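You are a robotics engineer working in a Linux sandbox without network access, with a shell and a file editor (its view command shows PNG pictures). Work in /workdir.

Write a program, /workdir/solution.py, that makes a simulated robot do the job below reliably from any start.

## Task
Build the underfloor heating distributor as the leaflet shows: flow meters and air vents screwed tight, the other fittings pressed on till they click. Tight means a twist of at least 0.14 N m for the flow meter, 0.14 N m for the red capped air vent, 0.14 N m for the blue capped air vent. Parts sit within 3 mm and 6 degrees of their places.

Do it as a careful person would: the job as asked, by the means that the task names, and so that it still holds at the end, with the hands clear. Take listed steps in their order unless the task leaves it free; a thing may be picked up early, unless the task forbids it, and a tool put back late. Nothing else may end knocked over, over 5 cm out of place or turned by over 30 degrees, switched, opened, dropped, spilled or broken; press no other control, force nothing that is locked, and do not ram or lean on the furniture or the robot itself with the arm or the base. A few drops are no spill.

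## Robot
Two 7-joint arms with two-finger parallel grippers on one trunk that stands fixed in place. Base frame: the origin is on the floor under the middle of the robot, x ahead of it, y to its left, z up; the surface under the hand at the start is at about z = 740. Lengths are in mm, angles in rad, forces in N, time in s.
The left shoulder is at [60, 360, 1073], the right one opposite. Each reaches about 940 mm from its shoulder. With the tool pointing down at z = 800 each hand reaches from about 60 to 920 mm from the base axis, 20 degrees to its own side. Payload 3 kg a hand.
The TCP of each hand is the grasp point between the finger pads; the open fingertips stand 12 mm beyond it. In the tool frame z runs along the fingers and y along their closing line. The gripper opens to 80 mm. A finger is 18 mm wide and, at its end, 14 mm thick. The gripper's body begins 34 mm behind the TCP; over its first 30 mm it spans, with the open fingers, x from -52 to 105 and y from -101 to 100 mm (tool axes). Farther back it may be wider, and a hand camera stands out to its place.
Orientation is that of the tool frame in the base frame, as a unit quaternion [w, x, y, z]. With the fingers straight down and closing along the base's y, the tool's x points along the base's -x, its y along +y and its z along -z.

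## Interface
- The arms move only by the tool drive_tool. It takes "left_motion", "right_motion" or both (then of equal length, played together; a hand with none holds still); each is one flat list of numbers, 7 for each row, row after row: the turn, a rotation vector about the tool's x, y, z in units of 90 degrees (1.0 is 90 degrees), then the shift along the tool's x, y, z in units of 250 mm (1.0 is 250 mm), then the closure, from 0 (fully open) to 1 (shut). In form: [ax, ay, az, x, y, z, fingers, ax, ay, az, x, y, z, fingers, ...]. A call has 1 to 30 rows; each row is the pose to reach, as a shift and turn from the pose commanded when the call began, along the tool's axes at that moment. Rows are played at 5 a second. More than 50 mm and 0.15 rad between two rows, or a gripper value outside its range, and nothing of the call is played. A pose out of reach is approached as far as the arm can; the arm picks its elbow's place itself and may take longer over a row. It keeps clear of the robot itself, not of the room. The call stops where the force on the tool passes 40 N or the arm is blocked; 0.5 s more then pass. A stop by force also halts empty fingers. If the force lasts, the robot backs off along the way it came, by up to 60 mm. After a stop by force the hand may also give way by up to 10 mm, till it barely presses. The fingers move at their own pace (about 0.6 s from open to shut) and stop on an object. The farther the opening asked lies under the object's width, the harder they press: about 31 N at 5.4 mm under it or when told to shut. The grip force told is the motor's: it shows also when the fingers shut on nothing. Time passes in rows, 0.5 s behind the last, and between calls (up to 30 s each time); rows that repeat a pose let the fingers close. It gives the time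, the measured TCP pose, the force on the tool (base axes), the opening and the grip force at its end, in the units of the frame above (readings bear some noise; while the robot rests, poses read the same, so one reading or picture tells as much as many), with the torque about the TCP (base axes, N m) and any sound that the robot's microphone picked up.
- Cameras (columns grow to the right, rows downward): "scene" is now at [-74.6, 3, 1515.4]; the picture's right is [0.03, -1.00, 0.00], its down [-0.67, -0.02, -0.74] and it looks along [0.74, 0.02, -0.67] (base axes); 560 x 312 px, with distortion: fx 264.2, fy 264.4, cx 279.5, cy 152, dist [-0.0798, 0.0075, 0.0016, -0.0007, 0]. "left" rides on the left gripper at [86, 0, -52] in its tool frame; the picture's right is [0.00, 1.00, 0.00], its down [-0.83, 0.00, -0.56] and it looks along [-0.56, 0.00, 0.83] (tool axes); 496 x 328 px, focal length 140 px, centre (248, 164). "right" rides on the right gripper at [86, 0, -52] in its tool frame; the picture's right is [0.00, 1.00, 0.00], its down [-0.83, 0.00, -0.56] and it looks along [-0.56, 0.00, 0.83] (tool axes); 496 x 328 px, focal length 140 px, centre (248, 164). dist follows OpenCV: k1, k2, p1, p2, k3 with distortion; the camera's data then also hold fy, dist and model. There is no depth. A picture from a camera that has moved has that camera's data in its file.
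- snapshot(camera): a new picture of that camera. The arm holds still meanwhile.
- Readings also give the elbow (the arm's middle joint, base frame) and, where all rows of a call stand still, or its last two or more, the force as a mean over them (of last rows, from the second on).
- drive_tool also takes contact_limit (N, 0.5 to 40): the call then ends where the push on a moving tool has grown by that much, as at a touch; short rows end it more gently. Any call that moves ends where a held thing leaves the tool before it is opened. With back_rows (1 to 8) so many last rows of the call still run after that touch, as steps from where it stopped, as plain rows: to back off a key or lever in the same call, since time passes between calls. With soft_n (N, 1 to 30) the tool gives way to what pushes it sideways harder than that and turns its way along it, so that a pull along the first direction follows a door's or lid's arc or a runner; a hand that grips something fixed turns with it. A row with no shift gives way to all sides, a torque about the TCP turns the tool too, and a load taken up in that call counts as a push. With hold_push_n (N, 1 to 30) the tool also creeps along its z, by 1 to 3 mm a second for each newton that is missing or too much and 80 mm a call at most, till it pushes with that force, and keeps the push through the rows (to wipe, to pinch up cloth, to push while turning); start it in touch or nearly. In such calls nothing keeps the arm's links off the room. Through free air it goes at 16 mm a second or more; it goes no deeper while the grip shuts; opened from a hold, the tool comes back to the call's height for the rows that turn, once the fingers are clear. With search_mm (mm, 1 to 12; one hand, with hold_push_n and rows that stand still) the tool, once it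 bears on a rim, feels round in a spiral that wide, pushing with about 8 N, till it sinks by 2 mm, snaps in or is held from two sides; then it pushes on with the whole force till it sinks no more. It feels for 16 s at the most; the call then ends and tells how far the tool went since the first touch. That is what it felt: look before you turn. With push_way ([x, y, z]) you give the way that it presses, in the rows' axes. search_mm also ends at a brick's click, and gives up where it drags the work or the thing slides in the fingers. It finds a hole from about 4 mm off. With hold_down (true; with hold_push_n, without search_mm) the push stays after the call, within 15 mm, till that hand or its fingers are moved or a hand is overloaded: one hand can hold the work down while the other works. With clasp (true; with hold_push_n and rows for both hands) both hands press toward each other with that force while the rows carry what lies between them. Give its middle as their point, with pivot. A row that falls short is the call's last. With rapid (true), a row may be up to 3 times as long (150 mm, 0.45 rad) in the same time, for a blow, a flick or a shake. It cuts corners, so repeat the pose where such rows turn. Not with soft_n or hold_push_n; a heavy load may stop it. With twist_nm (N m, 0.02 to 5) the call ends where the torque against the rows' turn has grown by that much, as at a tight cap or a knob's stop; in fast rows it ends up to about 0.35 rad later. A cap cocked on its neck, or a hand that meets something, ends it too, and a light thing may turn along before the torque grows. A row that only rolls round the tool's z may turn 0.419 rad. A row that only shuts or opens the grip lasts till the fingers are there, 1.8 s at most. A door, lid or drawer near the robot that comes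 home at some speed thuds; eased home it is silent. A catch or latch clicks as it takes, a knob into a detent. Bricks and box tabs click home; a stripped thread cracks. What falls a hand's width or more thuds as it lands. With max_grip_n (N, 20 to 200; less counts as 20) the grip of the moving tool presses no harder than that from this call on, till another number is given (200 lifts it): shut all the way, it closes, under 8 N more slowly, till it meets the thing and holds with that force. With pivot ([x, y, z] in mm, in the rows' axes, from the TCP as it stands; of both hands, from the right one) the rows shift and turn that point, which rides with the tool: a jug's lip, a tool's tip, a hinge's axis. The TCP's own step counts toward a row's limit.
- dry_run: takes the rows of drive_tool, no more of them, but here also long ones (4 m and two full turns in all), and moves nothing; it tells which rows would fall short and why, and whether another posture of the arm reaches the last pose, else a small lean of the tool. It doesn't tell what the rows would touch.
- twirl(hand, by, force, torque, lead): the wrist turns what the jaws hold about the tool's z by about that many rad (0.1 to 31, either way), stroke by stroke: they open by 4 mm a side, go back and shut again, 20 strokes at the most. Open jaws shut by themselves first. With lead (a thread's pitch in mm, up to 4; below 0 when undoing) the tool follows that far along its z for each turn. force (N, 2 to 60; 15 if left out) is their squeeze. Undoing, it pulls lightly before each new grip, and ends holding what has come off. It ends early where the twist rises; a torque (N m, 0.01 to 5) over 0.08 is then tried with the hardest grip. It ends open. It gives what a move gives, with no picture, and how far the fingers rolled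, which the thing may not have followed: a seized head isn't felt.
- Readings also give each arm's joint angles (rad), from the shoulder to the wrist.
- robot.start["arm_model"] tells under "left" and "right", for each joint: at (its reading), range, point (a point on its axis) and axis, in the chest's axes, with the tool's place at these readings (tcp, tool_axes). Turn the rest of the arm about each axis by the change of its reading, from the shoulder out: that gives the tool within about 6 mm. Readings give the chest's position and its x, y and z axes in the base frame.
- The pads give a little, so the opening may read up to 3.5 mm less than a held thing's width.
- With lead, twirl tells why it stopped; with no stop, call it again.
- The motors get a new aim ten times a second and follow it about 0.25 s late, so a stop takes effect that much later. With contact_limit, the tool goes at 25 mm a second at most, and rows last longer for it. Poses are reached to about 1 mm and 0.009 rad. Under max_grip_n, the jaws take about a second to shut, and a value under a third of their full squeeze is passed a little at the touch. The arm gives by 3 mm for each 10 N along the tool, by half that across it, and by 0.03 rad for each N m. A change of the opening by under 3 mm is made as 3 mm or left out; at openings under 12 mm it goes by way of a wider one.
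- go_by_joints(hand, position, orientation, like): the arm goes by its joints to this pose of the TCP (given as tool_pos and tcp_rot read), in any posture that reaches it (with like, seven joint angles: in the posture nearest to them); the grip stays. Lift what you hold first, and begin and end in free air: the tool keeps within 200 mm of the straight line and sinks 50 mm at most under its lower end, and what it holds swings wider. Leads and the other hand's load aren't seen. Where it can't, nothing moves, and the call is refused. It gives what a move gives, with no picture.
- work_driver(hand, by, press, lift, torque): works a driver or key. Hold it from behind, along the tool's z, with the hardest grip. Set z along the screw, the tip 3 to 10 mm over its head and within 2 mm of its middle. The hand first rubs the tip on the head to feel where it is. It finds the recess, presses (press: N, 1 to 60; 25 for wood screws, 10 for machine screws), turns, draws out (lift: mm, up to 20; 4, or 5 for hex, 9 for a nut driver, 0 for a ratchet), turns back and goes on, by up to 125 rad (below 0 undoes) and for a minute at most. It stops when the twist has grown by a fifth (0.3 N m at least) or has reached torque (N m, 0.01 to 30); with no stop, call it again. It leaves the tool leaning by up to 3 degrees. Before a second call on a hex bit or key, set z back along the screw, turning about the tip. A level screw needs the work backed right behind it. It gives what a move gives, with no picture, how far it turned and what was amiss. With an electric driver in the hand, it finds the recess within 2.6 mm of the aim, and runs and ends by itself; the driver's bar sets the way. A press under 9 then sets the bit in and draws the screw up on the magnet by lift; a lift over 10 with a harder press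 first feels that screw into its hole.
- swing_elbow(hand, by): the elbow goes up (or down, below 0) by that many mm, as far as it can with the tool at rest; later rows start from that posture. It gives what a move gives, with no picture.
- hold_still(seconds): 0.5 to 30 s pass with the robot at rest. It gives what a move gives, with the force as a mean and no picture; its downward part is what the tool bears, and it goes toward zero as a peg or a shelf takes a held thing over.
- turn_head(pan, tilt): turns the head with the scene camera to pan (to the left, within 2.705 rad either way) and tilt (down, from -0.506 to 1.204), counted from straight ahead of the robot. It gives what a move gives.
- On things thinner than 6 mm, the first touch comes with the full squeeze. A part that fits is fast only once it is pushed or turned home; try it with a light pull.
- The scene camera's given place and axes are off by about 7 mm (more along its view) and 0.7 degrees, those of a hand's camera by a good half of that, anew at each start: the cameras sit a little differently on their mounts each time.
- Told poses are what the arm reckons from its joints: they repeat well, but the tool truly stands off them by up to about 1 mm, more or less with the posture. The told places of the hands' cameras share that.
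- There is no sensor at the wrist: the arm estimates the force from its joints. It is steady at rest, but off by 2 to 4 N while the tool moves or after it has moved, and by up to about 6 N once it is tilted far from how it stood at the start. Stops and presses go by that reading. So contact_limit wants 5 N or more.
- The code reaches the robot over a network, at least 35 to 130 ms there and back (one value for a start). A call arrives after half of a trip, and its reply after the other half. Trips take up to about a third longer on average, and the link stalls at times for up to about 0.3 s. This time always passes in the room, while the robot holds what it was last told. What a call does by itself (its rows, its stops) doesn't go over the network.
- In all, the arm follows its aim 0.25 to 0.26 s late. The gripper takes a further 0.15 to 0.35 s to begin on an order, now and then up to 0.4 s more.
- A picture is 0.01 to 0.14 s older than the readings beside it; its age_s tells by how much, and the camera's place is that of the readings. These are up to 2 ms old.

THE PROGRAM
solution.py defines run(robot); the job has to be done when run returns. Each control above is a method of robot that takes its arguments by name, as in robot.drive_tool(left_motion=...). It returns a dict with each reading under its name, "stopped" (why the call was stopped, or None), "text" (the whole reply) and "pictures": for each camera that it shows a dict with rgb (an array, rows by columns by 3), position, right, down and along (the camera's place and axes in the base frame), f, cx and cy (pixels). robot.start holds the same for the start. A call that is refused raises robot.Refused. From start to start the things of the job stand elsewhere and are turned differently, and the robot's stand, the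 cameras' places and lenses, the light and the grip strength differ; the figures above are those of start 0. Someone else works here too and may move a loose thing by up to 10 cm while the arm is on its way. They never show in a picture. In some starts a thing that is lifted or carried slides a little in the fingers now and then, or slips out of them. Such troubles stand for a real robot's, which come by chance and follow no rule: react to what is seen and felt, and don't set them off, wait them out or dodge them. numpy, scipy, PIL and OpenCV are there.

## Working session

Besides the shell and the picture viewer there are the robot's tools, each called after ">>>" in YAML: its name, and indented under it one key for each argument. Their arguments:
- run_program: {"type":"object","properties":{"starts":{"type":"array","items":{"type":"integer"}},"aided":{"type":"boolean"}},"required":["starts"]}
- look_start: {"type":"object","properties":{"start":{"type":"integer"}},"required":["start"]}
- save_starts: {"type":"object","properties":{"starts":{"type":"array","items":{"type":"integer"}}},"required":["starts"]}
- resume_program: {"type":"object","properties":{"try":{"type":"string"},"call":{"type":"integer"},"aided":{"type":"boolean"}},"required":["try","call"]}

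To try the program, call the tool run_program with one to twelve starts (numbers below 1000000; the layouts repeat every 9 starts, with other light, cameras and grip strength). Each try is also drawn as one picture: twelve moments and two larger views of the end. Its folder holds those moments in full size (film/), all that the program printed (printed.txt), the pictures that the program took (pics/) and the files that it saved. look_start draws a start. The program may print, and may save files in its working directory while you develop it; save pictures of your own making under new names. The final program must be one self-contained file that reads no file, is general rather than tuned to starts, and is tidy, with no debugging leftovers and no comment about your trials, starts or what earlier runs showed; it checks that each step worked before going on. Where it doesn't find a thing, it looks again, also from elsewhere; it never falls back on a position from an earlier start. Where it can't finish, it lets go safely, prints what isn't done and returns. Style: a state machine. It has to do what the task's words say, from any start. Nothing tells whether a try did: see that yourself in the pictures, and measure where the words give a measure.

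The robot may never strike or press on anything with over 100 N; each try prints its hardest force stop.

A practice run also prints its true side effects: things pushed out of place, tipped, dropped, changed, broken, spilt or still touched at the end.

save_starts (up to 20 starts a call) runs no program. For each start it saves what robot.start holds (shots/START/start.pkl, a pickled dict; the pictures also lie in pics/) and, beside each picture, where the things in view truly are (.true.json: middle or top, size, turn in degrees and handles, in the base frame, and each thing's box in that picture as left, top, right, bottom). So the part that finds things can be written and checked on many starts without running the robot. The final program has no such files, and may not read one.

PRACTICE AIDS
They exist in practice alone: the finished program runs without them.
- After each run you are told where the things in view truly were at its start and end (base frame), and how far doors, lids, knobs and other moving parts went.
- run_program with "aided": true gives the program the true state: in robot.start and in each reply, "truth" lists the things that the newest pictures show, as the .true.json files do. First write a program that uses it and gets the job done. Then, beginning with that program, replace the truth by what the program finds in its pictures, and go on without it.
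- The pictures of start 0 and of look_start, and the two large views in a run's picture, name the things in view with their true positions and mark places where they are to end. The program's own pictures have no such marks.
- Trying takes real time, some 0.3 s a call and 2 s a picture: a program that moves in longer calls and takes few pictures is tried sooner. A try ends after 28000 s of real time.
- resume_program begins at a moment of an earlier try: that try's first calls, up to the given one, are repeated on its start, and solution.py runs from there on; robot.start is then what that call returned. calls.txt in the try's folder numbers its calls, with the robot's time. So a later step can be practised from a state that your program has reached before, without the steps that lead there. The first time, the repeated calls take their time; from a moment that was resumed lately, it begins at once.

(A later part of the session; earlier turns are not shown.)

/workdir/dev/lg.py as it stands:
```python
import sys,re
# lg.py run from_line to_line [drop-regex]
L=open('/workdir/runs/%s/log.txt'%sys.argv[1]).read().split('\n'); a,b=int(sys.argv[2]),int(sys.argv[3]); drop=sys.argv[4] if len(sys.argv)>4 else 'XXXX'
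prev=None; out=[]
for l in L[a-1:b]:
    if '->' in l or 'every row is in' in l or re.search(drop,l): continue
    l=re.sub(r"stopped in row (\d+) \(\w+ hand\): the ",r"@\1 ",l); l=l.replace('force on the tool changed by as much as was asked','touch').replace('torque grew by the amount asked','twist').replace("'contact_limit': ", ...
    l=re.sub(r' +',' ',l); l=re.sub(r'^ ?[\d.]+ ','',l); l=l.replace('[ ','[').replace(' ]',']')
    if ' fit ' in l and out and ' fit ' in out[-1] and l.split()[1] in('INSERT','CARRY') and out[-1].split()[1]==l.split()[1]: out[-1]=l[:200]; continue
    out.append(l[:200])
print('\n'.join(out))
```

>>> run_program:
  starts: [0,1,2,3,4,28]
  aided: true

```text
start 0: the program ran to its end; ended at 478 s after 671 calls; force stops 0; side effects: none; picture: runs/029_start0/film.png
truly, at the start (base frame, mm): red banded manifold bar middle [930.0, 258.0, 778.0], turned -90.0 degrees; blue banded manifold bar middle [930.0, -267.0, 778.0], turned -90.0 degrees; bar clamp middle [566.0, 288.0, 747.0], turned -123.0 degrees; bar clamp middle [606.0, 342.0, 747.0], turned -94.0 degrees; bar clamp middle [598.0, -376.0, 747.0], turned -52.0 degrees; bar clamp middle [744.0, -388.0, 747.0], turned -95.0 degrees; flow meter middle [729.0, 214.0, 769.0], turned -76.0 degrees; flow meter middle [835.0, 234.0, 769.0], turned -120.0 degrees; flow meter middle [856.0, 337.0, 769.0], turned -126.0 degrees; valve actuator middle [847.0, -238.0, 765.0], turned -81.0 degrees; valve actuator middle [746.0, -205.0, 765.0], turned -112.0 degrees; valve actuator middle [857.0, -348.0, 765.0], turned -60.0 degrees; red capped air vent middle [764.0, 160.0, 764.0], turned -65.0 degrees; blue capped air vent middle [833.0, -167.0, 764.0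], turned -117.0 degrees; red dial thermometer middle [730.0, 291.0, 751.0], turned -97.0 degrees; blue dial thermometer middle [734.0, -290.0, 751.0], turned -63.0 degrees
truly, at the end (base frame, mm): red banded manifold bar middle [930.0, 258.0, 778.0], turned -90.0 degrees; blue banded manifold bar middle [930.0, -267.0, 778.0], turned -90.0 degrees; bar clamp middle [566.0, 288.0, 747.0], turned -123.0 degrees; bar clamp middle [606.0, 342.0, 747.0], turned -94.0 degrees; bar clamp middle [598.0, -376.0, 747.0], turned -52.0 degrees; bar clamp middle [744.0, -388.0, 747.0], turned -95.0 degrees; flow meter middle [503.0, 214.0, 769.0], turned 83.0 degrees; flow meter middle [581.0, 28.0, 769.0], turned -128.0 degrees; flow meter middle [856.0, 337.0, 769.0], turned -126.0 degrees; valve actuator middle [583.0, -236.0, 765.0], turned 15.0 degrees; valve actuator middle [746.0, -205.0, 765.0], turned -112.0 degrees; valve actuator middle [576.0, -473.0, 765.0], turned -30.0 degrees; red capped air vent middle [543.0, 125.0, 764.0], turned 1.0 degrees; blue capped air vent middle [833.0, -167.0, 764.0], turned -117.0 degrees; red dial thermometer middle [730.0, 291.0, 751.0], turned -97.0 degrees; blue dial thermometer middle [583.0, -144.0, 751.0], turned 121.0 degrees
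harness ['ok', 'ok', 'ok', 'ok', 'ok', 'ok']
Not fitted: blue bar, red bar, clamp, clamp, clamp, clamp, flow meter, flow meter, flow meter, actuator, actuator, actuator, blue vent, red vent, red thermometer, blue thermometer, red wheel, blue wheel.
robot 478 s, real 866 s, 671 calls, 82 pictures

start 1: the program ran to its end; ended at 1142 s after 649 calls; force stops 0; side effects: none; picture: runs/029_start1/film.png
truly, at the start (base frame, mm): red banded manifold bar middle [930.0, 258.0, 778.0], turned -90.0 degrees; blue banded manifold bar middle [930.0, -267.0, 778.0], turned -90.0 degrees; bar clamp middle [681.0, 322.0, 747.0], turned -118.0 degrees; bar clamp middle [687.0, 383.0, 747.0], turned -119.0 degrees; bar clamp middle [598.0, -257.0, 747.0], turned -86.0 degrees; bar clamp middle [596.0, -377.0, 747.0], turned -115.0 degrees; flow meter middle [724.0, 259.0, 769.0], turned -112.0 degrees; flow meter middle [860.0, 299.0, 769.0], turned -88.0 degrees; flow meter middle [841.0, 362.0, 769.0], turned -109.0 degrees; valve actuator middle [754.0, -202.0, 765.0], turned -108.0 degrees; valve actuator middle [839.0, -314.0, 765.0], turned -112.0 degrees; valve actuator middle [843.0, -381.0, 765.0], turned -66.0 degrees; red capped air vent middle [841.0, 179.0, 764.0], turned -54.0 degrees; blue capped air vent middle [676.0, -242.0, 764.0], turned -112.0 degrees; red dial thermometer middle [759.0, 330.0, 751.0], turned -90.0 degrees; blue dial thermometer middle [664.0, -300.0, 751.0], turned -83.0 degrees
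truly, at the end (base frame, mm): red banded manifold bar middle [930.0, 258.0, 778.0], turned -90.0 degrees; blue banded manifold bar middle [930.0, -267.0, 778.0], turned -90.0 degrees; bar clamp middle [627.0, -285.0, 747.0], turned -50.0 degrees; bar clamp middle [595.0, -374.0, 747.0], turned -102.0 degrees; flow meter middle [584.0, 155.0, 769.0], turned 142.0 degrees; flow meter middle [583.0, 244.0, 769.0], turned -10.0 degrees; flow meter middle [544.0, 334.0, 769.0], turned 144.0 degrees; valve actuator middle [754.0, -202.0, 765.0], turned -108.0 degrees; valve actuator middle [503.0, -115.0, 765.0], turned -19.0 degrees; valve actuator middle [618.0, -115.0, 765.0], turned -139.0 degrees; red capped air vent middle [547.0, -19.0, 764.0], turned 19.0 degrees; blue capped air vent middle [543.0, -265.0, 764.0], turned -145.0 degrees; red dial thermometer middle [759.0, 330.0, 751.0], turned -90.0 degrees; blue dial thermometer middle [664.0, -304.0, 751.0], turned -110.0 degrees; red handwheel middle [586.0, 65.0, 751.0], turned -51.0 degrees; blue handwheel middle [578.0, 368.0, 751.0], turned -49.0 degrees
CARRY: the actuator slipped out of the fingers
CARRY: the blue thermometer slipped out of the fingers
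PICK: the blue wheel has been moved
PICK: the blue wheel has been moved
PICK: the fingers did not close squarely on the flow meter
PICK: the fingers did not close squarely on the flow meter
CARRY: the actuator slipped out of the fingers
harness ['ok', 'ok', 'ok', 'ok', 'ok', 'FAIL', 'ok', 'FAIL', 'ok', 'ok', 'ok', 'ok', 'ok', 'ok', 'ok']
Not fitted: blue bar, red bar, clamp, clamp, clamp, clamp, flow meter, flow meter, flow meter, actuator, actuator, actuator, blue vent, red vent, red thermometer, blue thermometer, red wheel, blue wheel.
robot 1142 s, real 1147 s, 649 calls, 218 pictures

start 2: the program ran to its end; ended at 1134 s after 636 calls; force stops 0; side effects: none; picture: runs/029_start2/film.png
truly, at the start (base frame, mm): red banded manifold bar middle [930.0, 258.0, 778.0], turned -90.0 degrees; blue banded manifold bar middle [930.0, -267.0, 778.0], turned -90.0 degrees; bar clamp middle [560.0, 254.0, 747.0], turned -105.0 degrees; bar clamp middle [564.0, 328.0, 747.0], turned -60.0 degrees; bar clamp middle [689.0, -292.0, 747.0], turned -74.0 degrees; bar clamp middle [631.0, -473.0, 747.0], turned -113.0 degrees; flow meter middle [835.0, 139.0, 769.0], turned -78.0 degrees; flow meter middle [849.0, 243.0, 769.0], turned -121.0 degrees; flow meter middle [848.0, 378.0, 769.0], turned -58.0 degrees; valve actuator middle [828.0, -186.0, 765.0], turned -123.0 degrees; valve actuator middle [738.0, -198.0, 765.0], turned -87.0 degrees; valve actuator middle [858.0, -429.0, 765.0], turned -69.0 degrees; red capped air vent middle [755.0, 197.0, 764.0], turned -126.0 degrees; blue capped air vent middle [650.0, -234.0, 764.0], turned -88.0 degrees; red dial thermometer middle [801.0, 320.0, 751.0], turned -81.0 degrees; blue dial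 thermometer middle [795.0, -263.0, 751.0], turned -126.0 degrees
truly, at the end (base frame, mm): 
CARRY: the red vent slipped out of the fingers
PICK: the fingers did not close squarely on the actuator
PICK: the fingers met something on their way to the blue vent
PICK: the fingers did not close squarely on the flow meter
PICK: the fingers did not close squarely on the flow meter
PICK: the fingers did not close squarely on the flow meter
PICK: the fingers did not close squarely on the flow meter
PICK: the fingers did not close squarely on the flow meter
CARRY: the red wheel slipped out of the fingers
PICK: the fingers did not close squarely on the red wheel
PICK: the red wheel has been moved
harness ['ok', 'ok', 'ok', 'ok', 'ok', 'ok', 'ok', 'ok', 'FAIL', 'ok', 'ok', 'ok']
Not fitted: blue bar, red bar, clamp, clamp, clamp, clamp, flow meter, flow meter, flow meter, actuator, actuator, actuator, blue vent, red vent, red thermometer, blue thermometer, red wheel, blue wheel.
robot 1134 s, real 1142 s, 636 calls, 210 pictures

start 3: the program ran to its end; ended at 959 s after 512 calls; force stops 0; side effects: heat head2 on the floor; heat head3 on the floor; picture: runs/029_start3/film.png
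truly, at the start (base frame, mm): red banded manifold bar middle [930.0, 359.0, 778.0], turned -90.0 degrees; blue banded manifold bar middle [930.0, -166.0, 778.0], turned -90.0 degrees; bar clamp middle [603.0, 346.0, 747.0], turned -96.0 degrees; bar clamp middle [619.0, 510.0, 747.0], turned -128.0 degrees; bar clamp middle [670.0, -271.0, 747.0], turned -117.0 degrees; bar clamp middle [586.0, -233.0, 747.0], turned -111.0 degrees; flow meter middle [779.0, 284.0, 769.0], turned -128.0 degrees; flow meter middle [859.0, 424.0, 769.0], turned -93.0 degrees; flow meter middle [857.0, 494.0, 769.0], turned -92.0 degrees; valve actuator middle [824.0, -140.0, 765.0], turned -105.0 degrees; valve actuator middle [764.0, -112.0, 765.0], turned -85.0 degrees; valve actuator middle [833.0, -206.0, 765.0], turned -116.0 degrees; red capped air vent middle [822.0, 215.0, 764.0], turned -112.0 degrees; blue capped air vent middle [692.0, -182.0, 764.0], turned -65.0 degrees; red dial thermometer middle [700.0, 393.0, 751.0], turned -84.0 degrees; blue dial thermometer middle [758.0, -223.0, 751.0], turned -122.0 degrees
truly, at the end (base frame, mm): 
CARRY: the blue thermometer slipped out of the fingers
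harness ['ok', 'ok', 'ok', 'ok', 'ok', 'ok', 'ok', 'ok', 'ok', 'ok', 'ok', 'FAIL', 'ok', 'ok', 'ok', 'FAIL']
Not fitted: blue bar, red bar, clamp, clamp, clamp, clamp, flow meter, flow meter, flow meter, actuator, actuator, actuator, blue vent, red vent, red thermometer, blue thermometer, red wheel, blue wheel.
robot 959 s, real 1036 s, 512 calls, 167 pictures

start 4: the program ran to its end; ended at 1036 s after 625 calls; force stops 1, the hardest at 72 N; side effects: none; picture: runs/029_start4/film.png
truly, at the start (base frame, mm): red banded manifold bar middle [930.0, 258.0, 778.0], turned -90.0 degrees; blue banded manifold bar middle [930.0, -267.0, 778.0], turned -90.0 degrees; bar clamp middle [693.0, 241.0, 747.0], turned -122.0 degrees; bar clamp middle [655.0, 434.0, 747.0], turned -52.0 degrees; bar clamp middle [579.0, -348.0, 747.0], turned -97.0 degrees; bar clamp middle [748.0, -493.0, 747.0], turned -92.0 degrees; flow meter middle [774.0, 130.0, 769.0], turned -94.0 degrees; flow meter middle [799.0, 226.0, 769.0], turned -103.0 degrees; flow meter middle [836.0, 350.0, 769.0], turned -71.0 degrees; valve actuator middle [775.0, -258.0, 765.0], turned -103.0 degrees; valve actuator middle [839.0, -257.0, 765.0], turned -92.0 degrees; valve actuator middle [860.0, -363.0, 765.0], turned -75.0 degrees; red capped air vent middle [718.0, 168.0, 764.0], turned -60.0 degrees; blue capped air vent middle [753.0, -177.0, 764.0], turned -114.0 degrees; red dial thermometer middle [705.0, 305.0, 751.0], turned -86.0 degrees; blue dial thermometer middle [698.0, -322.0, 751.0], turned -120.0 degrees
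truly, at the end (base frame, mm): red banded manifold bar middle [930.0, 258.0, 778.0], turned -90.0 degrees; blue banded manifold bar middle [930.0, -267.0, 778.0], turned -90.0 degrees; bar clamp middle [502.0, 123.0, 747.0], turned -119.0 degrees; bar clamp middle [581.0, 387.0, 750.0], turned -28.0 degrees; bar clamp middle [539.0, -404.0, 747.0], turned -98.0 degrees; bar clamp middle [748.0, -493.0, 747.0], turned -92.0 degrees; flow meter middle [500.0, 27.0, 769.0], turned -37.0 degrees; flow meter middle [582.0, 183.0, 769.0], turned -80.0 degrees; flow meter middle [506.0, 305.0, 769.0], turned -6.0 degrees; valve actuator middle [583.0, -176.0, 765.0], turned 103.0 degrees; valve actuator middle [888.0, -324.0, 759.0], turned 38.0 degrees; valve actuator middle [523.0, -273.0, 765.0], turned -144.0 degrees; red capped air vent middle [581.0, 68.0, 764.0], turned -8.0 degrees; blue capped air vent middle [503.0, -146.0, 764.0], turned 160.0 degrees; red dial thermometer middle [582.0, 274.0, 751.0], turned 17.0 degrees; blue dial thermometer middle [584.0, -82.0, 751.0], turned 16.0 degrees
CARRY: the blue vent slipped out of the fingers
PICK: the fingers met something on their way to the blue vent
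PICK: the blue vent has been moved
PICK: the actuator has been moved
harness ['ok', 'ok', 'ok', 'ok', 'ok', 'ok', 'ok', 'ok', 'ok', 'FAIL', 'ok', 'ok', 'ok', 'ok', 'ok', 'ok']
Not fitted: blue bar, red bar, clamp, clamp, clamp, clamp, flow meter, flow meter, flow meter, actuator, actuator, actuator, blue vent, red vent, red thermometer, blue thermometer, red wheel, blue wheel.
robot 1036 s, real 1105 s, 625 calls, 185 pictures

start 28: the program ran to its end; ended at 922 s after 852 calls; force stops 1, the hardest at 55 N; side effects: none; picture: runs/029_start28/film.png
truly, at the start (base frame, mm): red banded manifold bar middle [930.0, 258.0, 778.0], turned -90.0 degrees; blue banded manifold bar middle [930.0, -267.0, 778.0], turned -90.0 degrees; bar clamp middle [681.0, 322.0, 747.0], turned -118.0 degrees; bar clamp middle [687.0, 383.0, 747.0], turned -119.0 degrees; bar clamp middle [598.0, -257.0, 747.0], turned -86.0 degrees; bar clamp middle [596.0, -377.0, 747.0], turned -115.0 degrees; flow meter middle [724.0, 259.0, 769.0], turned -112.0 degrees; flow meter middle [860.0, 299.0, 769.0], turned -88.0 degrees; flow meter middle [841.0, 362.0, 769.0], turned -109.0 degrees; valve actuator middle [754.0, -202.0, 765.0], turned -108.0 degrees; valve actuator middle [839.0, -314.0, 765.0], turned -112.0 degrees; valve actuator middle [843.0, -381.0, 765.0], turned -66.0 degrees; red capped air vent middle [841.0, 179.0, 764.0], turned -54.0 degrees; blue capped air vent middle [676.0, -242.0, 764.0], turned -112.0 degrees; red dial thermometer middle [759.0, 330.0, 751.0], turned -90.0 degrees; blue dial thermometer middle [664.0, -300.0, 751.0], turned -83.0 degrees
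truly, at the end (base frame, mm): red banded manifold bar middle [930.0, 258.0, 778.0], turned -90.0 degrees; blue banded manifold bar middle [930.0, -267.0, 778.0], turned -90.0 degrees; bar clamp middle [601.0, -258.0, 747.0], turned -85.0 degrees; bar clamp middle [596.0, -377.0, 747.0], turned -115.0 degrees; flow meter middle [616.0, 13.0, 750.0], turned -149.0 degrees; valve actuator middle [754.0, -202.0, 765.0], turned -108.0 degrees; valve actuator middle [839.0, -314.0, 765.0], turned -112.0 degrees; valve actuator middle [582.0, -477.0, 765.0], turned 123.0 degrees; red capped air vent middle [581.0, 118.0, 764.0], turned 40.0 degrees; blue capped air vent middle [543.0, -175.0, 764.0], turned 75.0 degrees; blue dial thermometer middle [664.0, -300.0, 751.0], turned -83.0 degrees; red handwheel middle [583.0, -86.0, 751.0], turned 158.0 degrees
CARRY: the red wheel slipped out of the fingers
CARRY: the flow meter slipped out of the fingers
PICK: the fingers did not close squarely on the flow meter
PICK: the fingers did not close squarely on the flow meter
PICK: the fingers did not close squarely on the flow meter
PICK: the fingers did not close squarely on the flow meter
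PICK: the fingers did not close squarely on the flow meter
PICK: the fingers did not close squarely on the flow meter
harness ['ok', 'ok', 'ok', 'ok', 'ok', 'FAIL', 'ok', 'ok', 'FAIL', 'ok']
Not fitted: blue bar, red bar, clamp, clamp, clamp, clamp, flow meter, flow meter, flow meter, actuator, actuator, actuator, blue vent, red vent, red thermometer, blue thermometer, red wheel, blue wheel.
robot 922 s, real 1225 s, 852 calls, 182 pictures
```

```bash
cd /workdir/runs; for r in 029_start{0,1,2,3,4,28}; do echo $r; grep -n RESULT $r/log.txt | sed -E 's/ +/ /g; s/ [0-9.]+ (c[0-9]+) PLAN RESULT/ \1/; s/'"'"'//g; s/, / /g' | cut -c1-150; done
```

```text
029_start0
100: c72 ok actuator [F 90>0] calls 29 truth [[583.0 -236.0 765.0] tilt 0]
157: c102 ok blue thermometer [F 58>0] calls 29 truth [[583.0 -144.0 751.0] tilt 0]
218: c133 ok actuator [F 72>0] calls 30 truth [[576.0 -473.0 765.0] tilt 180]
276: c164 ok red vent [F 90>0] calls 29 truth [[543.0 125.0 764.0] tilt 0]
334: c194 ok flow meter [F 97>15] calls 29 truth [[581.0 28.0 769.0] tilt 0]
858: c670 ok flow meter [F 97>96 R97>97 97>0] calls 475 truth [[503.0 214.0 769.0] tilt 0]
029_start1
138: c91 ok actuator [F R141>89 F 82>0] calls 48 truth [[579.0 -147.0 765.0] tilt 180]
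223: c136 ok flow meter [F R97>97 97>0] calls 43 truth [[583.0 244.0 769.0] tilt 0]
244: c146 ok actuator [F] calls 8 truth [[754.0 -202.0 765.0] tilt 0]
298: c174 ok clamp [F *122>16 F] calls 27 truth [[598.0 -257.0 747.0] tilt 0]
330: c189 ok blue thermometer [F] calls 14 truth [[659.0 -300.0 751.0] tilt 0]
503: c278 FAIL blue wheel [F 107>90 F 23>0 F 109>90 F 119>90 89>8 F] calls 87 truth []
638: c356 ok clamp [F *97>7 *97>7 *97>15 F *97>0] calls 77 truth [[687.0 383.0 747.0] tilt 0]
734: c405 FAIL clamp [F 76>16 76>33 F R92>89] calls 46 truth [[592.0 326.0 750.0] tilt 90]
849: c465 ok actuator [F 90>0 F 90>0] calls 58 truth [[503.0 -115.0 765.0] tilt 0]
909: c496 ok red vent [F 89>16] calls 29 truth [[547.0 -19.0 764.0] tilt 0]
930: c506 ok flow meter [F] calls 9 truth [[584.0 155.0 769.0] tilt 0]
1015: c548 ok blue vent [F 89>0] calls 41 truth [[543.0 -265.0 764.0] tilt 0]
1048: c565 ok clamp [F] calls 16 truth [[595.0 -374.0 747.0] tilt 0]
1110: c598 ok red wheel [F 54>0] calls 32 truth []
1205: c648 ok flow meter [F 97>0 F 97>0] calls 48 truth [[544.0 334.0 769.0] tilt 0]
029_start2
103: c74 ok clamp [F 90>17] calls 30 truth []
206: c126 ok red vent [F 90>8 90>8 F 90>7] calls 51 truth []
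239: c145 ok clamp [F] calls 17 truth []
355: c205 ok actuator [F 76>0 F 110>90 90>0] calls 59 truth []
441: c250 ok flow meter [F R97>96 97>0] calls 43 truth []
565: c317 ok blue vent [F 125>90 125>89 125>89 124>89 R124>89 90>0] calls 66 truth []
664: c368 ok red thermometer [F 143>65 F 71>0] calls 49 truth []
777: c426 ok actuator [F 90>0] calls 56 truth []
927: c508 FAIL flow meter [F 97>97 97>97 97>97 96>97 97>97 97>97] calls 80 truth []
1083: c586 ok red wheel [F R42>64 R41>64 F R51>64 F 90>15] calls 77 truth []
1142: c618 ok blue wheel [F 48>0] calls 30 truth []
1175: c635 ok clamp [F] calls 16 truth []
029_start3
76: c61 ok clamp [F] calls 17 truth [[545.0 308.0 747.0] tilt 0]
97: c70 ok blue wheel [F] calls 8 truth []
129: c87 ok red thermometer [F] calls 16 truth [[640.0 422.0 751.0] tilt 0]
208: c129 ok blue thermometer [F 90>58 57>0] calls 40 truth [[583.0 -135.0 751.0] tilt 0]
241: c147 ok clamp [F] calls 16 truth [[575.0 549.0 747.0] tilt 0]
298: c177 ok flow meter [F 97>0] calls 29 truth [[582.0 223.0 769.0] tilt 0]
320: c186 ok flow meter [F] calls 8 truth [[779.0 284.0 769.0] tilt 0]
402: c230 ok red wheel [F 166>81 180>98 F] calls 42 truth []
434: c248 ok clamp [F] calls 16 truth [[625.0 -278.0 747.0] tilt 0]
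516: c292 ok red vent [F 90>90 90>0] calls 42 truth [[542.0 133.0 764.0] tilt 0]
575: c323 ok actuator [F 89>8] calls 29 truth [[576.0 -16.0 765.0] tilt 0]
651: c365 FAIL actuator [F] calls 41 truth []
742: c417 ok flow meter [F 96>96 97>0] calls 51 truth [[543.0 464.0 769.0] tilt 0]
802: c449 ok blue vent [F 90>0] calls 30 truth [[542.0 -226.0 764.0] tilt 0]
835: c468 ok clamp [F] calls 16 truth []
906: c511 FAIL actuator [F] calls 42 truth []
029_start4
100: c72 ok actuator [F 90>0] calls 29 truth [[543.0 -265.0 765.0] tilt 0]
133: c90 ok blue wheel [F] calls 16 truth []
164: c107 ok clamp [F] calls 16 truth [[581.0 387.0 750.0] tilt 90]
222: c137 ok red thermometer [F 58>0] calls 29 truth [[582.0 274.0 751.0] tilt 0]
281: c168 ok actuator [F 90>0] calls 29 truth [[583.0 -176.0 765.0] tilt 0]
340: c200 ok red vent [F 90>0] calls 30 truth [[583.0 65.0 764.0] tilt 0]
542: c303 ok blue vent [F R90>89 F R90>90 F 90>0 90>0 F 90>0] calls 101 truth [[503.0 -146.0 764.0] tilt 0]
604: c335 ok blue thermometer [F 57>7] calls 31 truth [[584.0 -82.0 751.0] tilt 0]
661: c365 ok flow meter [F 97>0] calls 29 truth [[582.0 183.0 769.0] tilt 0]
842: c484 FAIL actuator [F R123>89 F] calls 117 truth [[888.0 -324.0 759.0] tilt 90]
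904: c516 ok flow meter [F 97>8] calls 30 truth [[506.0 305.0 769.0] tilt 0]
926: c526 ok clamp [F] calls 8 truth [[748.0 -493.0 747.0] tilt 0]
984: c557 ok clamp [F 71>0] calls 29 truth [[502.0 123.0 747.0] tilt 0]
1020: c576 ok clamp [F] calls 17 truth [[539.0 -404.0 747.0] tilt 0]
1056: c593 ok red wheel [F] calls 16 truth []
1116: c624 ok flow meter [F 97>16] calls 29 truth [[500.0 27.0 769.0] tilt 0]
029_start28
99: c73 ok flow meter [F 97>0] calls 29 truth [[582.0 246.0 769.0] tilt 0]
134: c89 ok red wheel [F] calls 14 truth []
214: c132 ok blue vent [F 90>89 90>0] calls 42 truth [[543.0 -175.0 764.0] tilt 0]
290: c169 ok red vent [F 90>16 F] calls 35 truth [[581.0 118.0 764.0] tilt 0]
348: c199 ok red thermometer [F 58>0] calls 29 truth [[584.0 334.0 751.0] tilt 0]
560: c308 FAIL blue wheel [F 123>89 F 98>90 90>8 F 104>90 89>7 F 102>89 90>8 F] calls 108 truth []
680: c368 ok flow meter [F R97>96 F R97>96 97>0] calls 59 truth [[503.0 335.0 769.0] tilt 0]
714: c385 ok clamp [F] calls 16 truth [[647.0 240.0 747.0] tilt 0]
883: c483 FAIL flow meter [F 97>97 97>97 97>97 97>97 97>97 97>97] calls 97 truth [[616.0 13.0 750.0] tilt 96]
1319: c851 ok actuator [F 90>89 F 90>90 90>0 *47>0] calls 367 truth [[582.0 -477.0 765.0] tilt 180]
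```

```bash
cd /workdir/runs; grep -n "force on the tool pass\|blocked\|overload\|passed" 029_start{4,28}/log.txt | cut -c1-260 | head; grep -n "TROUBLE" 029_start4/log.txt | cut -c1-40 | tr '\n' ' '; cd ../dev; python3 lg.py 029_start4 345 480 'dry_run|look|XXX' | cut -c1-190
```

```text
029_start4/log.txt:1073:  995.9 c603 CARRY       drive l 11  [612.   75.7 856.5] [-79.   59.   -0.6] o 14.0 F [4.7, 0.7, 0.7] Tz 0.12 ['stopped in row 11 (left hand): the force on the tool passed its limit at 72 N (the readings are from after the stop)']
029_start28/log.txt:208:  235.3 c129 LAY         drive r 10 {'contact_limit': 8.0} [ 549.8 -170.8  782.4] [ 30.2 -59.8  -0. ] o 27.7 F [-0.3, 0.1, -1.7] Tz -0.06 ['stopped in row 6 (right hand): the force on the tool passed its limit at 55 N (the readings are 
029_start28/log.txt:899:  802.0 c492 CARRY       drive r 10  [ 764.2 -409.8  847.7] [-33.7  70.9   2.5] o 38.6 F [-2.5, -2.2, -3.9] Tz 0.38 ['stopped in row 10 (right hand): the arm was blocked (forearm on something outside)']
394:  404.0 c227 CARRY    TROUBLE 482:  479.4 c272 PICK     TROUBLE 501:  495.8 c282 PICK     TROUBLE 761:  755.8 c417 PICK     TROUBLE c203 PICK drive r 21 [754.4 -179.3 824.] [74.8 -0.3 -0.4] o 42.8 F [-0.5, 0.1, 0.3] Tz -0.13 
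c204 PICK fit blue vent [752.3 -178.2 740.] tilt 0.0 yaw -120.0 moved [-0. 0. 0.] n 80 share 0.85 1
c205 PICK drive r 7 {cl8.0} [751.7 -177.6 770.5] [74.7 0.1 0.2] o 42.8 F [0.1, -0.1, 0.1] Tz -0.2 
c206 PICK fit blue vent [752.6 -178.5 740.] tilt 0.0 yaw -120.0 moved [0.3 -0.3 0.] n 87 share 0.82 1
c206 PICK fit blue vent [752.5 -178.3 740.] tilt 0.0 yaw -120.0 moved [0.2 -0.2 0.] n 167 share 0.84 2
c207 PICK drive r 2 {g200} [751.6 -177.8 770.3] [75. 0. 0.3] o 28.1 F [0.2, 0.2, 0.2] Tz -0.08 
c207 PICK hold [0.3 0. 30.3] planned [0. 0. 30.5]
c208 CARRY drive r 14 [656.7 -126. 865.] [75. 0. 0.3] o 28.1 F [-1.2, 0.9, -1.1] Tz -0.21 
c210 CARRY drive r 8 [656.2 -125.3 840.] [75.2 50.1 -0.2] o 28.1 F [0.5, -0.7, 1.0] Tz 0.16 
c210 CARRY DROP blue vent lean 50 blue vent [662.2 -103.1 820.3] tilt 50.0 yaw -127.5
c211 CARRY drive r 2 [656.5 -125.4 840.1] [75.4 50.1 -0.3] o 74.8 F [0.6, -0.1, 1.7] Tz 0.07 
c212 CARRY drive r 8 [657.1 -127.1 864.2] [75.1 -0.1 0.2] o 74.8 F [0.6, 0.2, 0.3] Tz -0.04 
c213 FIND drive r 7 [636.6 -229.9 910.3] [54.8 5.1 0.3] o 79.8 F [-0.4, 0.1, -0.4] Tz -0.17 
c215 FIND drive r 12 [587. -121.2 909.7] [0.1 5.2 -0.1] o 79.8 F [0.0, -0.6, 0.1] Tz -0.1 
c217 FIND drive r 10 [628.2 -30.3 909.8] [-45.2 -0.1 -0.] o 79.8 F [-0.5, -0.1, 0.7] Tz -0.02 
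c218 FIND fit clamp [578.4 -351. 740.] tilt 0.0 yaw -6.1 moved [-0.2 -2.8 0.] n 20 share 0.65 1
c218 FIND fit actuator [542.1 -266.5 740.] tilt 0.0 yaw 168.9 moved [0.5 -0.8 0.] n 100 share 1.00 1
c218 FIND fit actuator [582.8 -176.7 740.] tilt 0.0 yaw 153.2 moved [-0.8 -0. 0.] n 206 share 0.98 2
c218 FIND fit red vent [583.2 65.3 740.] tilt 0.0 yaw 67.2 moved [0. -0.3 0.] n 70 share 0.70 1
c218 FIND fit blue vent [600.7 -188.7 740.] tilt 0.0 yaw -125.4 moved [2.7 0.3 0.] n 135 share 0.20 3
c218 FIND fit blue vent [595.7 -215.9 757.3] tilt 95.3 yaw -32.1 moved [7. -4.2 -1.6] n 212 share 0.74 3
c218 FIND fit blue vent [596. -215.9 754.2] tilt 90.0 yaw -37.4 moved [0.4 0. 0.] n 208 share 0.76 3
c218 FIND FOUND blue vent [596. -215.9 754.2] tilt 90.0 yaw -37.4 middle [610.7 -196.6 754.2] truth ['[611.0, -196.0, 754.0] tilt 90']
c219 PLAN MOVE right blue vent [596. -215.9 754.2] tilt 90.0 yaw -37.4 pick [611.6 -196.8 757.5][-7.4 -15. -0.] place [583.8 -85.3 757.6][15. -15. -0.] ASIDE score 19.3 joints [1.29, 0.745, 
c220 PICK drive r 13 [605.7 -242.1 826.6] [-7.3 -14.8 -0.1] o 79.8 F [0.5, 0.3, 0.3] Tz -0.1 
c222 PICK drive r 5 [611.7 -196.1 825.6] [-7.2 -14.9 0.3] o 79.8 F [0.4, 0.5, 0.7] Tz -0.15 
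c223 PICK fit blue vent [595.6 -214.8 755.7] tilt 93.3 yaw -35.4 moved [-0.4 1.1 1.5] n 143 share 0.88 2
c224 PICK drive r 8 {cl8.0} [611.4 -196.6 757.8] [-8.3 -15.4 -0.1] o 79.8 F [0.4, -0.2, 0.7] Tz -0.05 
c225 PICK fit blue vent [597.1 -214.5 754.2] tilt 90.0 yaw -37.6 moved [1.2 0.7 0.] n 47 share 0.64 1
c225 PICK fit blue vent [595.5 -214.8 755.5] tilt 92.1 yaw -36.8 moved [-0.4 0.4 1.3] n 190 share 0.82 3
c226 PICK drive r 2 {g200} [611.4 -196.7 757.9] [-8.3 -15.4 -0.1] o 51.3 F [0.4, -0.1, 0.8] Tz -0.04 
c226 PICK hold [11.1 -21. 6.9] planned [11.7 -21. 6.6]
c227 CARRY drive r 12 [590.8 -120. 820.1] [7.9 -14.8 -0.] o 0.0 F [1.1, 0.1, -0.4] Tz -0.14 ['@8 held thing left the tool']
c227 CARRY TROUBLE
c228 RECOVER drive r 2 [590.7 -119.7 820.1] [7.9 -14.9 -0.] o 65.1 F [0.7, 0.7, -0.6] Tz -0.2 
c229 RECOVER drive r 4 [590.6 -119.7 826.2] [7.9 -14.9 -0.] o 65.1 F [1.3, 0.2, -1.2] Tz -0.09 
c230 FIND drive r 11 [570.6 -230. 909.6] [55. 5.2 -0.2] o 80.0 F [0.1, 0.3, 0.2] Tz -0.2 
c232 FIND drive r 12 [520.3 -120.1 910.5] [0.1 4.9 -0.] o 80.0 F [0.8, -0.5, 1.0] Tz -0.09 
c234 FIND drive r 10 [560.3 -30.5 909.9] [-45. -0. -0.3] o 80.0 F [0.0, -0.6, 0.9] Tz -0.08 
c235 FIND fit clamp [578.4 -348.3 740.] tilt 0.0 yaw -7.4 moved [0.2 0. 0.] n 62 share 0.97 1
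c235 FIND fit actuator [539.5 -267.3 740.] tilt 0.0 yaw 168.9 moved [-2.2 -1.5 0.] n 94 share 0.97 1
c235 FIND fit red vent [582.9 64.8 740.] tilt 0.0 yaw 67.2 moved [-0.3 -0.5 0.] n 72 share 0.82 1
c235 FIND fit blue vent [558.4 -265.9 740.] tilt 0.0 yaw -128.9 moved [-1.5 -0.7 0.] n 101 share 0.06 3
c235 FIND fit blue vent [569.1 -274.2 790.1] tilt 163.5 yaw -123.7 moved [7.7 -0.1 4.5] n 118 share 0.39 3
c235 FIND fit blue vent [711. -321.6 871.3] tilt 113.0 yaw -62.0 moved [0.2 2.1 0.1] n 40 share 0.23 2
c236 FIND drive r 11 [560.3 -260. 899.8] [0.1 0. 0.3] o 80.0 F [-1.2, -0.2, -0.3] Tz -0.14 
c238 FIND drive r 9 [759.6 -130.3 929.] [-0.1 9.9 -0.1] o 80.0 F [0.0, -0.5, -0.7] Tz -0.16 
c240 FIND drive r 10 [761. -400. 921.] [-0.1 10. -0.1] o 80.0 F [-0.2, 0.1, -0.6] Tz -0.11 
c242 FIND drive r 14 [719.4 -329.9 899.7] [-69.9 0.1 -0.2] o 80.0 F [0.2, 0.0, -0.1] Tz -0.21 
c244 FIND drive r 27 [720.5 -260.6 900.6] [79.9 0. -0.2] o 80.0 F [1.1, -0.8, 0.3] Tz -0.23 
c246 FIND drive r 9 [559.5 -200. 880.2] [69.9 -19.7 -0.3] o 80.0 F [-0.5, 0.8, -0.6] Tz -0.16 
c247 FIND fit blue bar [929.4 -291. 766.] tilt 0.0 yaw -0.1 moved [1.1 0.4 0.] n 1541 share 0.70 4
c247 FIND fit blue thermometer [697. -322.6 740.] tilt 0.0 yaw -151.5 moved [-0.2 0.2 0.] n 270 share 0.81 3
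c247 FIND fit clamp [578.4 -348.4 740.] tilt 0.0 yaw -7.4 moved [0.1 -0.2 0.] n 124 share 0.88 2
c247 FIND fit actuator [539.5 -267.3 740.] tilt 0.0 yaw 168.9 moved [-0. -0. 0.] n 272 share 0.99 3
c247 FIND fit actuator [582.7 -176.7 740.] tilt 0.0 yaw 153.2 moved [0. -0.3 0.] n 206 share 1.00 4
c247 FIND fit red vent [582.9 64.8 740.] tilt 0.0 yaw 67.2 moved [-0. -0. 0.] n 72 share 0.82 1
c247 FIND fit blue vent [578.9 -270.8 740.] tilt 0.0 yaw -85.5 moved [2.6 1.5 0.] n 440 share 0.18 9
c247 FIND fit blue vent [939. -290.6 740.] tilt 0.0 yaw 120.4 moved [0.2 -0. 0.] n 16 share 0.19 4
c247 FIND fit blue vent [940.1 -339.5 740.] tilt 0.0 yaw 108.2 moved [0. 0. 0.] n 8 share 0.00 3
c247 FIND fit blue vent [589.6 -285.4 754.6] tilt 90.1 yaw -147.0 moved [-3.2 -0.7 -4.1] n 482 share 0.79 9
c247 FIND fit blue vent [589.7 -285.4 754.2] tilt 90.0 yaw -147.1 moved [0.1 0. 0.] n 481 share 0.80 9
c247 FIND FOUND blue vent [589.7 -285.4 754.2] tilt 90.0 yaw -147.1 middle [576.5 -265. 754.2] truth ['[577.0, -264.0, 754.0] tilt 90']
c248 PLAN MOVE right blue vent [589.7 -285.4 754.2] tilt 90.0 yaw -147.1 pick [584.4 -277.3 757.7][-27.1 0. -0.] place [510.2 -158.1 757.7][-30. -0. 0.] ASIDE score 19.5 joints [1.023, 0.407
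c249 PICK drive r 19 [563.6 -317.2 823.2] [-27. -0.2 0.1] o 80.0 F [-0.2, 0.0, -0.8] Tz -0.15 
c251 PICK drive r 5 [585. -277.2 824.3] [-26.9 0.1 0.] o 80.0 F [0.5, -0.4, 0.1] Tz -0.05 
c252 PICK fit blue vent [590.2 -285.6 753.5] tilt 89.4 yaw -147.7 moved [0.5 -0.2 -0.7] n 115 share 0.77 2
c253 PICK drive r 8 {cl8.0} [584. -277.6 757.2] [-26.9 0.1 0.] o 80.0 F [0.4, 0.0, 0.6] Tz -0.03 
c254 PICK fit blue vent [590.4 -284.8 754.2] tilt 90.0 yaw -146.3 moved [0.6 0.7 0.] n 31 share 0.87 1
c254 PICK fit blue vent [589.7 -285.4 754.] tilt 89.5 yaw -148.0 moved [-0.1 0.2 -0.1] n 144 share 0.81 3
c255 PICK drive r 2 {g200} [584. -277.3 757.5] [-26.9 -0.2 -0.1] o 28.8 F [0.7, -0.5, 0.9] Tz -0.12 
c255 PICK hold [-8.8 -4.8 3.3] planned [-8.4 -4.8 3.5]
c256 CARRY drive r 12 [510. -158.4 766.7] [-29.9 0.3 -0.2] o 28.8 F [-0.4, -0.7, 0.6] Tz -0.18 
c257 LAY drive r 8 {cl8.0} [510.5 -158.3 757.6] [-30.3 -0.1 0.1] o 28.8 F [-1.1, 0.3, 2.5] Tz -0.01 
c258 LAY drive r 2 [510.4 -158. 756.3] [-30.3 -0.1 0.1] o 42.8 F [-0.3, 0.1, 0.8] Tz -0.05 
c259 LAY drive r 5 [510.4 -158.1 823.8] [-30.3 -0.1 0.1] o 42.8 F [0.0, 0.7, 0.1] Tz -0.17 
c260 LAY fit actuator [539.9 -265.2 740.] tilt 0.0 yaw 168.9 moved [0.6 1.7 0.] n 39 share 0.13 1
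c260 LAY fit blue vent [511.9 -168.3 754.2] tilt 90.0 yaw -150.5 moved [-3.7 -1.4 0.] n 89 share 0.24 1
c261 FIND drive r 17 [520.1 -376.7 911.1] [55.2 4.9 -0.1] o 79.8 F [0.7, -0.2, 1.0] Tz -0.16 
c263 FIND drive r 12 [471.4 -266.8 909.6] [-0.1 4.9 0.2] o 79.8 F [0.5, 0.6, -0.2] Tz -0.01 
c265 FIND drive r 10 [509.2 -156.5 910.5] [-44.8 0.2 -0.2] o 79.8 F [0.3, -0.8, 0.1] Tz -0.09 
c266 FIND fit blue vent [510.3 -169.2 754.2] tilt 90.0 yaw -148.9 moved [-5.4 -2.3 0.] n 92 share 0.39 1
c266 FIND fit actuator [522.1 -274.1 740.] tilt 0.0 yaw -141.9 moved [0.4 -0.2 0.] n 306 share 0.94 3
c266 FIND FOUND actuator [522.1 -274.1 740.] tilt 0.0 yaw -141.9 middle [522.1 -274.1 765.4] truth ['[523.0, -273.0, 765.0] tilt 0']
c267 PLAN MOVE right blue vent [515.7 -166.9 754.2] tilt 90.0 yaw -150.3 pick [498.5 -136.9 761.9][-60.3 25. -0.] place [506.7 -138.9 774.6][60. -65. 0.] ASIDE score 7.6 joints [0.785, 0.105
c268 PICK drive r 9 [460.3 -158.6 826.6] [-60.8 25. 0.1] o 42.8 F [-1.5, 0.1, 0.1] Tz -0.06 
c270 PICK drive r 5 [498.1 -137.2 825.8] [-60.2 25. -0.1] o 42.8 F [-1.4, -0.6, 0.0] Tz 0.0 
c271 PICK fit blue vent [512.3 -167.7 753.1] tilt 89.4 yaw -150.2 moved [-3.4 -0.8 -1.1] n 163 share 0.24 2
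c271 PICK fit blue vent [510.6 -165.7 754.2] tilt 90.0 yaw -147.8 moved [-1.7 2.1 0.] n 161 share 0.24 2
```

```bash
cd /workdir/dev; python3 lg.py 029_start0 350 400 | cut -c1-420 | head -24; grep dry_run ../runs/029_start0/log.txt | sed -n '20,22p;200,202p;400,401p' | cut -c1-700; python3 lg.py 029_start2 790 860 'dry_run|fit' | cut -c1-200
```

```text
c203 CARRY drive l 8 [655.3 214.6 864.5] [22.2 -50.1 0.3] o 14.2 F [2.4, -0.3, 0.8] Tz -0.01 
c203 CARRY DROP flow meter lean -50 flow meter [625.4 202.7 837.5] tilt 50.1 yaw -115.9
c204 CARRY drive l 2 [655.3 215. 864.3] [22. -50.1 0.2] o 75.5 F [2.4, -0.4, 0.9] Tz -0.01 ['heard: thud']
c205 CARRY drive l 8 [655.3 215.6 865.7] [22.1 0.3 -0.3] o 75.5 F [0.4, -0.4, 1.0] Tz -0.07 
c206 FIND drive l 15 [626.8 321.4 909.5] [-55.5 4.7 -0.] o 79.6 F [0.9, -0.5, 1.2] Tz 0.0 
c207 FIND look 68
c208 FIND drive l 12 [575.8 210.2 911.] [0.3 5.3 0.1] o 79.6 F [0.9, -0.1, 1.5] Tz -0.09 
c209 FIND look 69
c210 FIND drive l 10 [617.1 101.6 909.3] [45. -0.1 0.] o 79.6 F [1.0, 0.1, 1.6] Tz 0.03 
c211 FIND look 70
c211 FIND fit clamp [606. 342.9 740.] tilt 0.0 yaw 176.4 moved [1.2 -0.4 0.] n 62 share 0.89 1
c211 FIND fit red vent [542.4 126.3 740.] tilt 0.0 yaw -72.9 moved [0.3 0.3 0.] n 149 share 0.82 2
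c211 FIND fit flow meter [581.4 28.9 740.] tilt 0.0 yaw -116.1 moved [-1.9 -6. 0.] n 107 share 0.33 1
c211 FIND fit flow meter [668.2 226.9 753.6] tilt 96.3 yaw -50.4 moved [1.7 -0.9 -2.5] n 309 share 0.86 3
c211 FIND fit flow meter [668. 227. 754.2] tilt 97.0 yaw -50.2 moved [-0.2 0. 0.] n 307 share 0.87 3
c211 FIND FOUND flow meter [668. 227. 754.2] tilt 97.0 yaw -50.2 middle [691.7 244.2 750.6] truth ['[692.0, 243.0, 750.0] tilt 96']
c212 PLAN dry_run left hand would fall short: row 2, 3, 4, 5, 6, 7, 8, 9, 10 (row 2: joint 7 at its end (1 is at the shoulder); short by 24.0 mm and 1.274 rad; another posture of the arm reaches the l
c213 PLAN dry_run left hand would fall short: row 2, 3, 4, 5, 6, 7, 8, 9, 10 (row 2: joint 7 at its end (1 is at the shoulder); short by 24.0 mm and 1.274 rad; another posture of the arm reaches the l
c214 PLAN dry_run left hand would fall short: row 2, 3, 4, 5, 6, 7 (row 2: joint 7 at its end (1 is at the shoulder); short by 24.0 mm and 1.274 rad; another posture of the arm reaches the last pose)
c215 PLAN dry_run left hand would fall short: row 2, 3, 4, 5, 6, 7 (row 2: joint 7 at its end (1 is at the shoulder); short by 24.0 mm and 1.274 rad; another posture of the arm reaches the last pose)
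c216 PLAN dry_run left hand would fall short: row 2, 3, 4, 5, 6, 7 (row 2: joint 7 at its end (1 is at the shoulder); short by 24.0 mm and 1.292 rad; another posture of the arm reaches the last pose)
c217 PLAN dry_run left hand would fall short: row 2, 3, 4, 5, 6, 7 (row 2: joint 7 at its end (1 is at the shoulder); short by 24.0 mm and 1.292 rad; another posture of the arm reaches the last pose)
c218 PLAN dry_run left hand would fall short: row 2, 3, 4, 5, 6, 7, 8, 9, 10 (row 2: joint 7 at its end (1 is at the shoulder); short by 24.0 mm and 1.292 rad; another posture of the arm reaches the l
c219 PLAN dry_run left hand would fall short: row 2, 3, 4, 5, 6, 7, 8, 9, 10 (row 2: joint 7 at its end (1 is at the shoulder); short by 24.0 mm and 1.292 rad; another posture of the arm reaches the l
  376.5 c213 PLAN        dry_run left hand would fall short: row 2, 3, 4, 5, 6, 7, 8, 9, 10 (row 2: joint 7 at its end (1 is at the shoulder); short by 24.0 mm and 1.274 rad; another posture of the arm reaches the last pose)
  376.5 c214 PLAN        dry_run left hand would fall short: row 2, 3, 4, 5, 6, 7 (row 2: joint 7 at its end (1 is at the shoulder); short by 24.0 mm and 1.274 rad; another posture of the arm reaches the last pose)
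  376.5 c215 PLAN        dry_run left hand would fall short: row 2, 3, 4, 5, 6, 7 (row 2: joint 7 at its end (1 is at the shoulder); short by 24.0 mm and 1.274 rad; another posture of the arm reaches the last pose)
  408.1 c405 PLAN        dry_run left hand would fall short: row 2, 3, 4, 5, 6, 7 (row 2: joint 2, 7 at its end (1 is at the shoulder); short by 15.0 mm and 1.676 rad; another posture of the arm reaches the last pose)
  408.1 c406 PLAN        dry_run left hand would fall short: row 2, 3, 4, 5, 6, 7 (row 2: joint 2, 7 at its end (1 is at the shoulder); short by 15.0 mm and 1.676 rad; another posture of the arm reaches the last pose)
  408.1 c407 PLAN        dry_run left hand would fall short: row 2, 3, 4, 5, 6, 7 (row 2: joint 2, 7 at its end (1 is at the shoulder); short by 15.0 mm and 1.641 rad; another posture of the arm reaches the last pose)
  408.1 c605 PLAN        dry_run left hand would fall short: row 2, 3, 4, 5, 6, 7 (row 2: joint 2, 7 at its end (1 is at the shoulder); short by 16.0 mm and 1.815 rad; another posture of the arm reaches the last pose)
  408.1 c606 PLAN        dry_run left hand would fall short: row 2, 3, 4, 5, 6, 7 (row 2: joint 2, 7 at its end (1 is at the shoulder); short by 16.0 mm and 1.798 rad; another posture of the arm reaches the last pose)
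c433 PICK hold [18. 0. 42.7] planned [18.2 -0. 42.5]
c434 CARRY drive l 19 [663.9 8.5 863.9] [-59.3 25.1 -0.1] o 14.2 F [-1.1, 3.1, 0.0] Tz -0.02 
c436 CARRY drive l 7 [665. 8.8 841.2] [-59.4 70. 0.2] o 14.2 F [-1.1, 2.5, -0.4] Tz -0.29 
c436 CARRY DROP flow meter lean 70 flow meter [682.4 -20.4 809.7] tilt 44.9 yaw 120.7
c437 CARRY drive l 2 [664.5 8.6 840.5] [-59.6 70.1 0.4] o 74.9 F [-0.4, 3.2, -1.2] Tz -0.19 
c438 CARRY drive l 7 [664.4 8.8 864.4] [-59.1 25. -0.5] o 74.9 F [1.0, 2.2, -0.1] Tz -0.13 
c439 FIND drive l 7 [651.2 130.3 910.1] [-55.2 5.1 0.1] o 79.9 F [-1.2, 0.2, -1.3] Tz -0.14 
c440 FIND look 146
c441 FIND drive l 12 [601.8 19.5 910.1] [0.2 4.9 0.1] o 79.9 F [-0.9, 2.4, 0.5] Tz -0.08 
c442 FIND look 147
c443 FIND drive l 10 [641.8 29.3 909.1] [44.9 -0.2 0.1] o 79.9 F [-0.7, 1.2, -0.8] Tz -0.04 
c444 FIND look 148
c444 FIND FOUND flow meter [623.2 -31.3 754.2] tilt 97.0 yaw 161.6 middle [609.7 -5.4 750.6] truth []
c445 PLAN MOVE left flow meter [623.2 -31.3 754.2] tilt 97.0 yaw 161.6 pick [610.6 -7.2 758.6][-62.4 -18. 0.] place [585. -56.3 758.6][-60. -18. 0.] ASIDE score 14.4 joints [0.197, 0.579, 0.367, 1.717
c446 PICK drive l 20 [571.3 -27.9 826.4] [-62.3 -17.8 0.4] o 28.2 F [0.8, -0.8, -1.6] Tz -0.12 
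c447 PICK look 149
c448 PICK drive l 5 [610.8 -6.6 826.1] [-62.3 -18.2 -0.1] o 28.2 F [-0.5, 0.8, -1.6] Tz -0.08 
c449 PICK look 150
c450 PICK drive l 8 {cl8.0} [610.1 -7.9 758.9] [-62.1 -17.9 -0.2] o 28.2 F [-1.0, 0.2, 0.9] Tz -0.03 
c451 PICK look 151
c452 PICK drive l 2 {g200} [610.1 -7.9 758.8] [-62.1 -17.9 -0.2] o 19.4 F [-1.1, 0.2, 0.8] Tz -0.02 
c453 PICK drive l 2 [610.1 -8. 758.8] [-62.1 -17.9 -0.2] o 28.6 F [-0.8, 0.4, 0.7] Tz -0.02 
c453 PICK TROUBLE
c454 RECOVER drive l 5 [610.6 -7.5 825.6] [-62.1 -17.9 -0.2] o 28.6 F [0.7, 0.4, -0.7] Tz -0.07 
c455 RECOVER look 152
c456 PLAN drive l 17 [449.5 479.9 949.7] [0.2 0.3 -0.] o 80.0 F [1.3, 0.7, -0.4] Tz -0.15 
c457 PLAN MOVE right flow meter [623.5 -31.3 754.2] tilt 97.0 yaw 161.5 pick [610.8 -7.3 758.6][-62. -18. 0.] place [585. -56.3 758.6][-60. -18. 0.] ASIDE score 13.7 joints [0.438, -0.3, -0.766, 2.656
c458 PICK drive r 20 [572.1 -28.2 826.9] [-61.9 -18.1 0.3] o 28.8 F [1.9, 0.7, 0.2] Tz 0.02 
c459 PICK look 153
c460 PICK drive r 5 [611. -7.7 826.3] [-62. -17.8 0.1] o 28.8 F [0.2, -0.5, 0.1] Tz -0.05 
c461 PICK look 154
c462 PICK drive r 8 {cl8.0} [609.9 -6.3 758.6] [-62.6 -18.2 -0.3] o 28.8 F [-1.6, -0.4, -1.8] Tz -0.05 
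c463 PICK look 155
c464 PICK drive r 2 {g200} [609.8 -6.2 758.7] [-62.6 -18.2 -0.3] o 19.4 F [-1.8, -0.3, -1.7] Tz -0.05 
c465 PICK drive r 2 [609.8 -6.2 758.7] [-62.6 -18.2 -0.3] o 28.4 F [-1.7, -0.4, -1.8] Tz -0.06 
c465 PICK TROUBLE
c466 RECOVER drive r 5 [609.7 -6.7 825.9] [-62.6 -18. -0.3] o 28.4 F [-0.7, 0.7, 0.7] Tz -0.12 
c467 RECOVER look 156
c468 PLAN drive r 17 [451.7 -480.5 949.4] [0.1 -0.2 0.2] o 79.9 F [0.4, -0.1, 0.3] Tz -0.25 
c469 PLAN MOVE left flow meter [623.3 -30.1 754.2] tilt 97.0 yaw 161.7 pick [610. -6.4 758.6][-60.8 -18. -0.] place [585. -56.3 758.6][-60. -18. 0.] ASIDE score 14.4 joints [-0.665, -0.243, 0.38, 2.67
c470 PICK drive l 21 [568.2 -28.9 825.9] [-61. -18.1 -0.3] o 28.3 F [-0.4, 0.0, -1.6] Tz -0.12 
c471 PICK look 157
```

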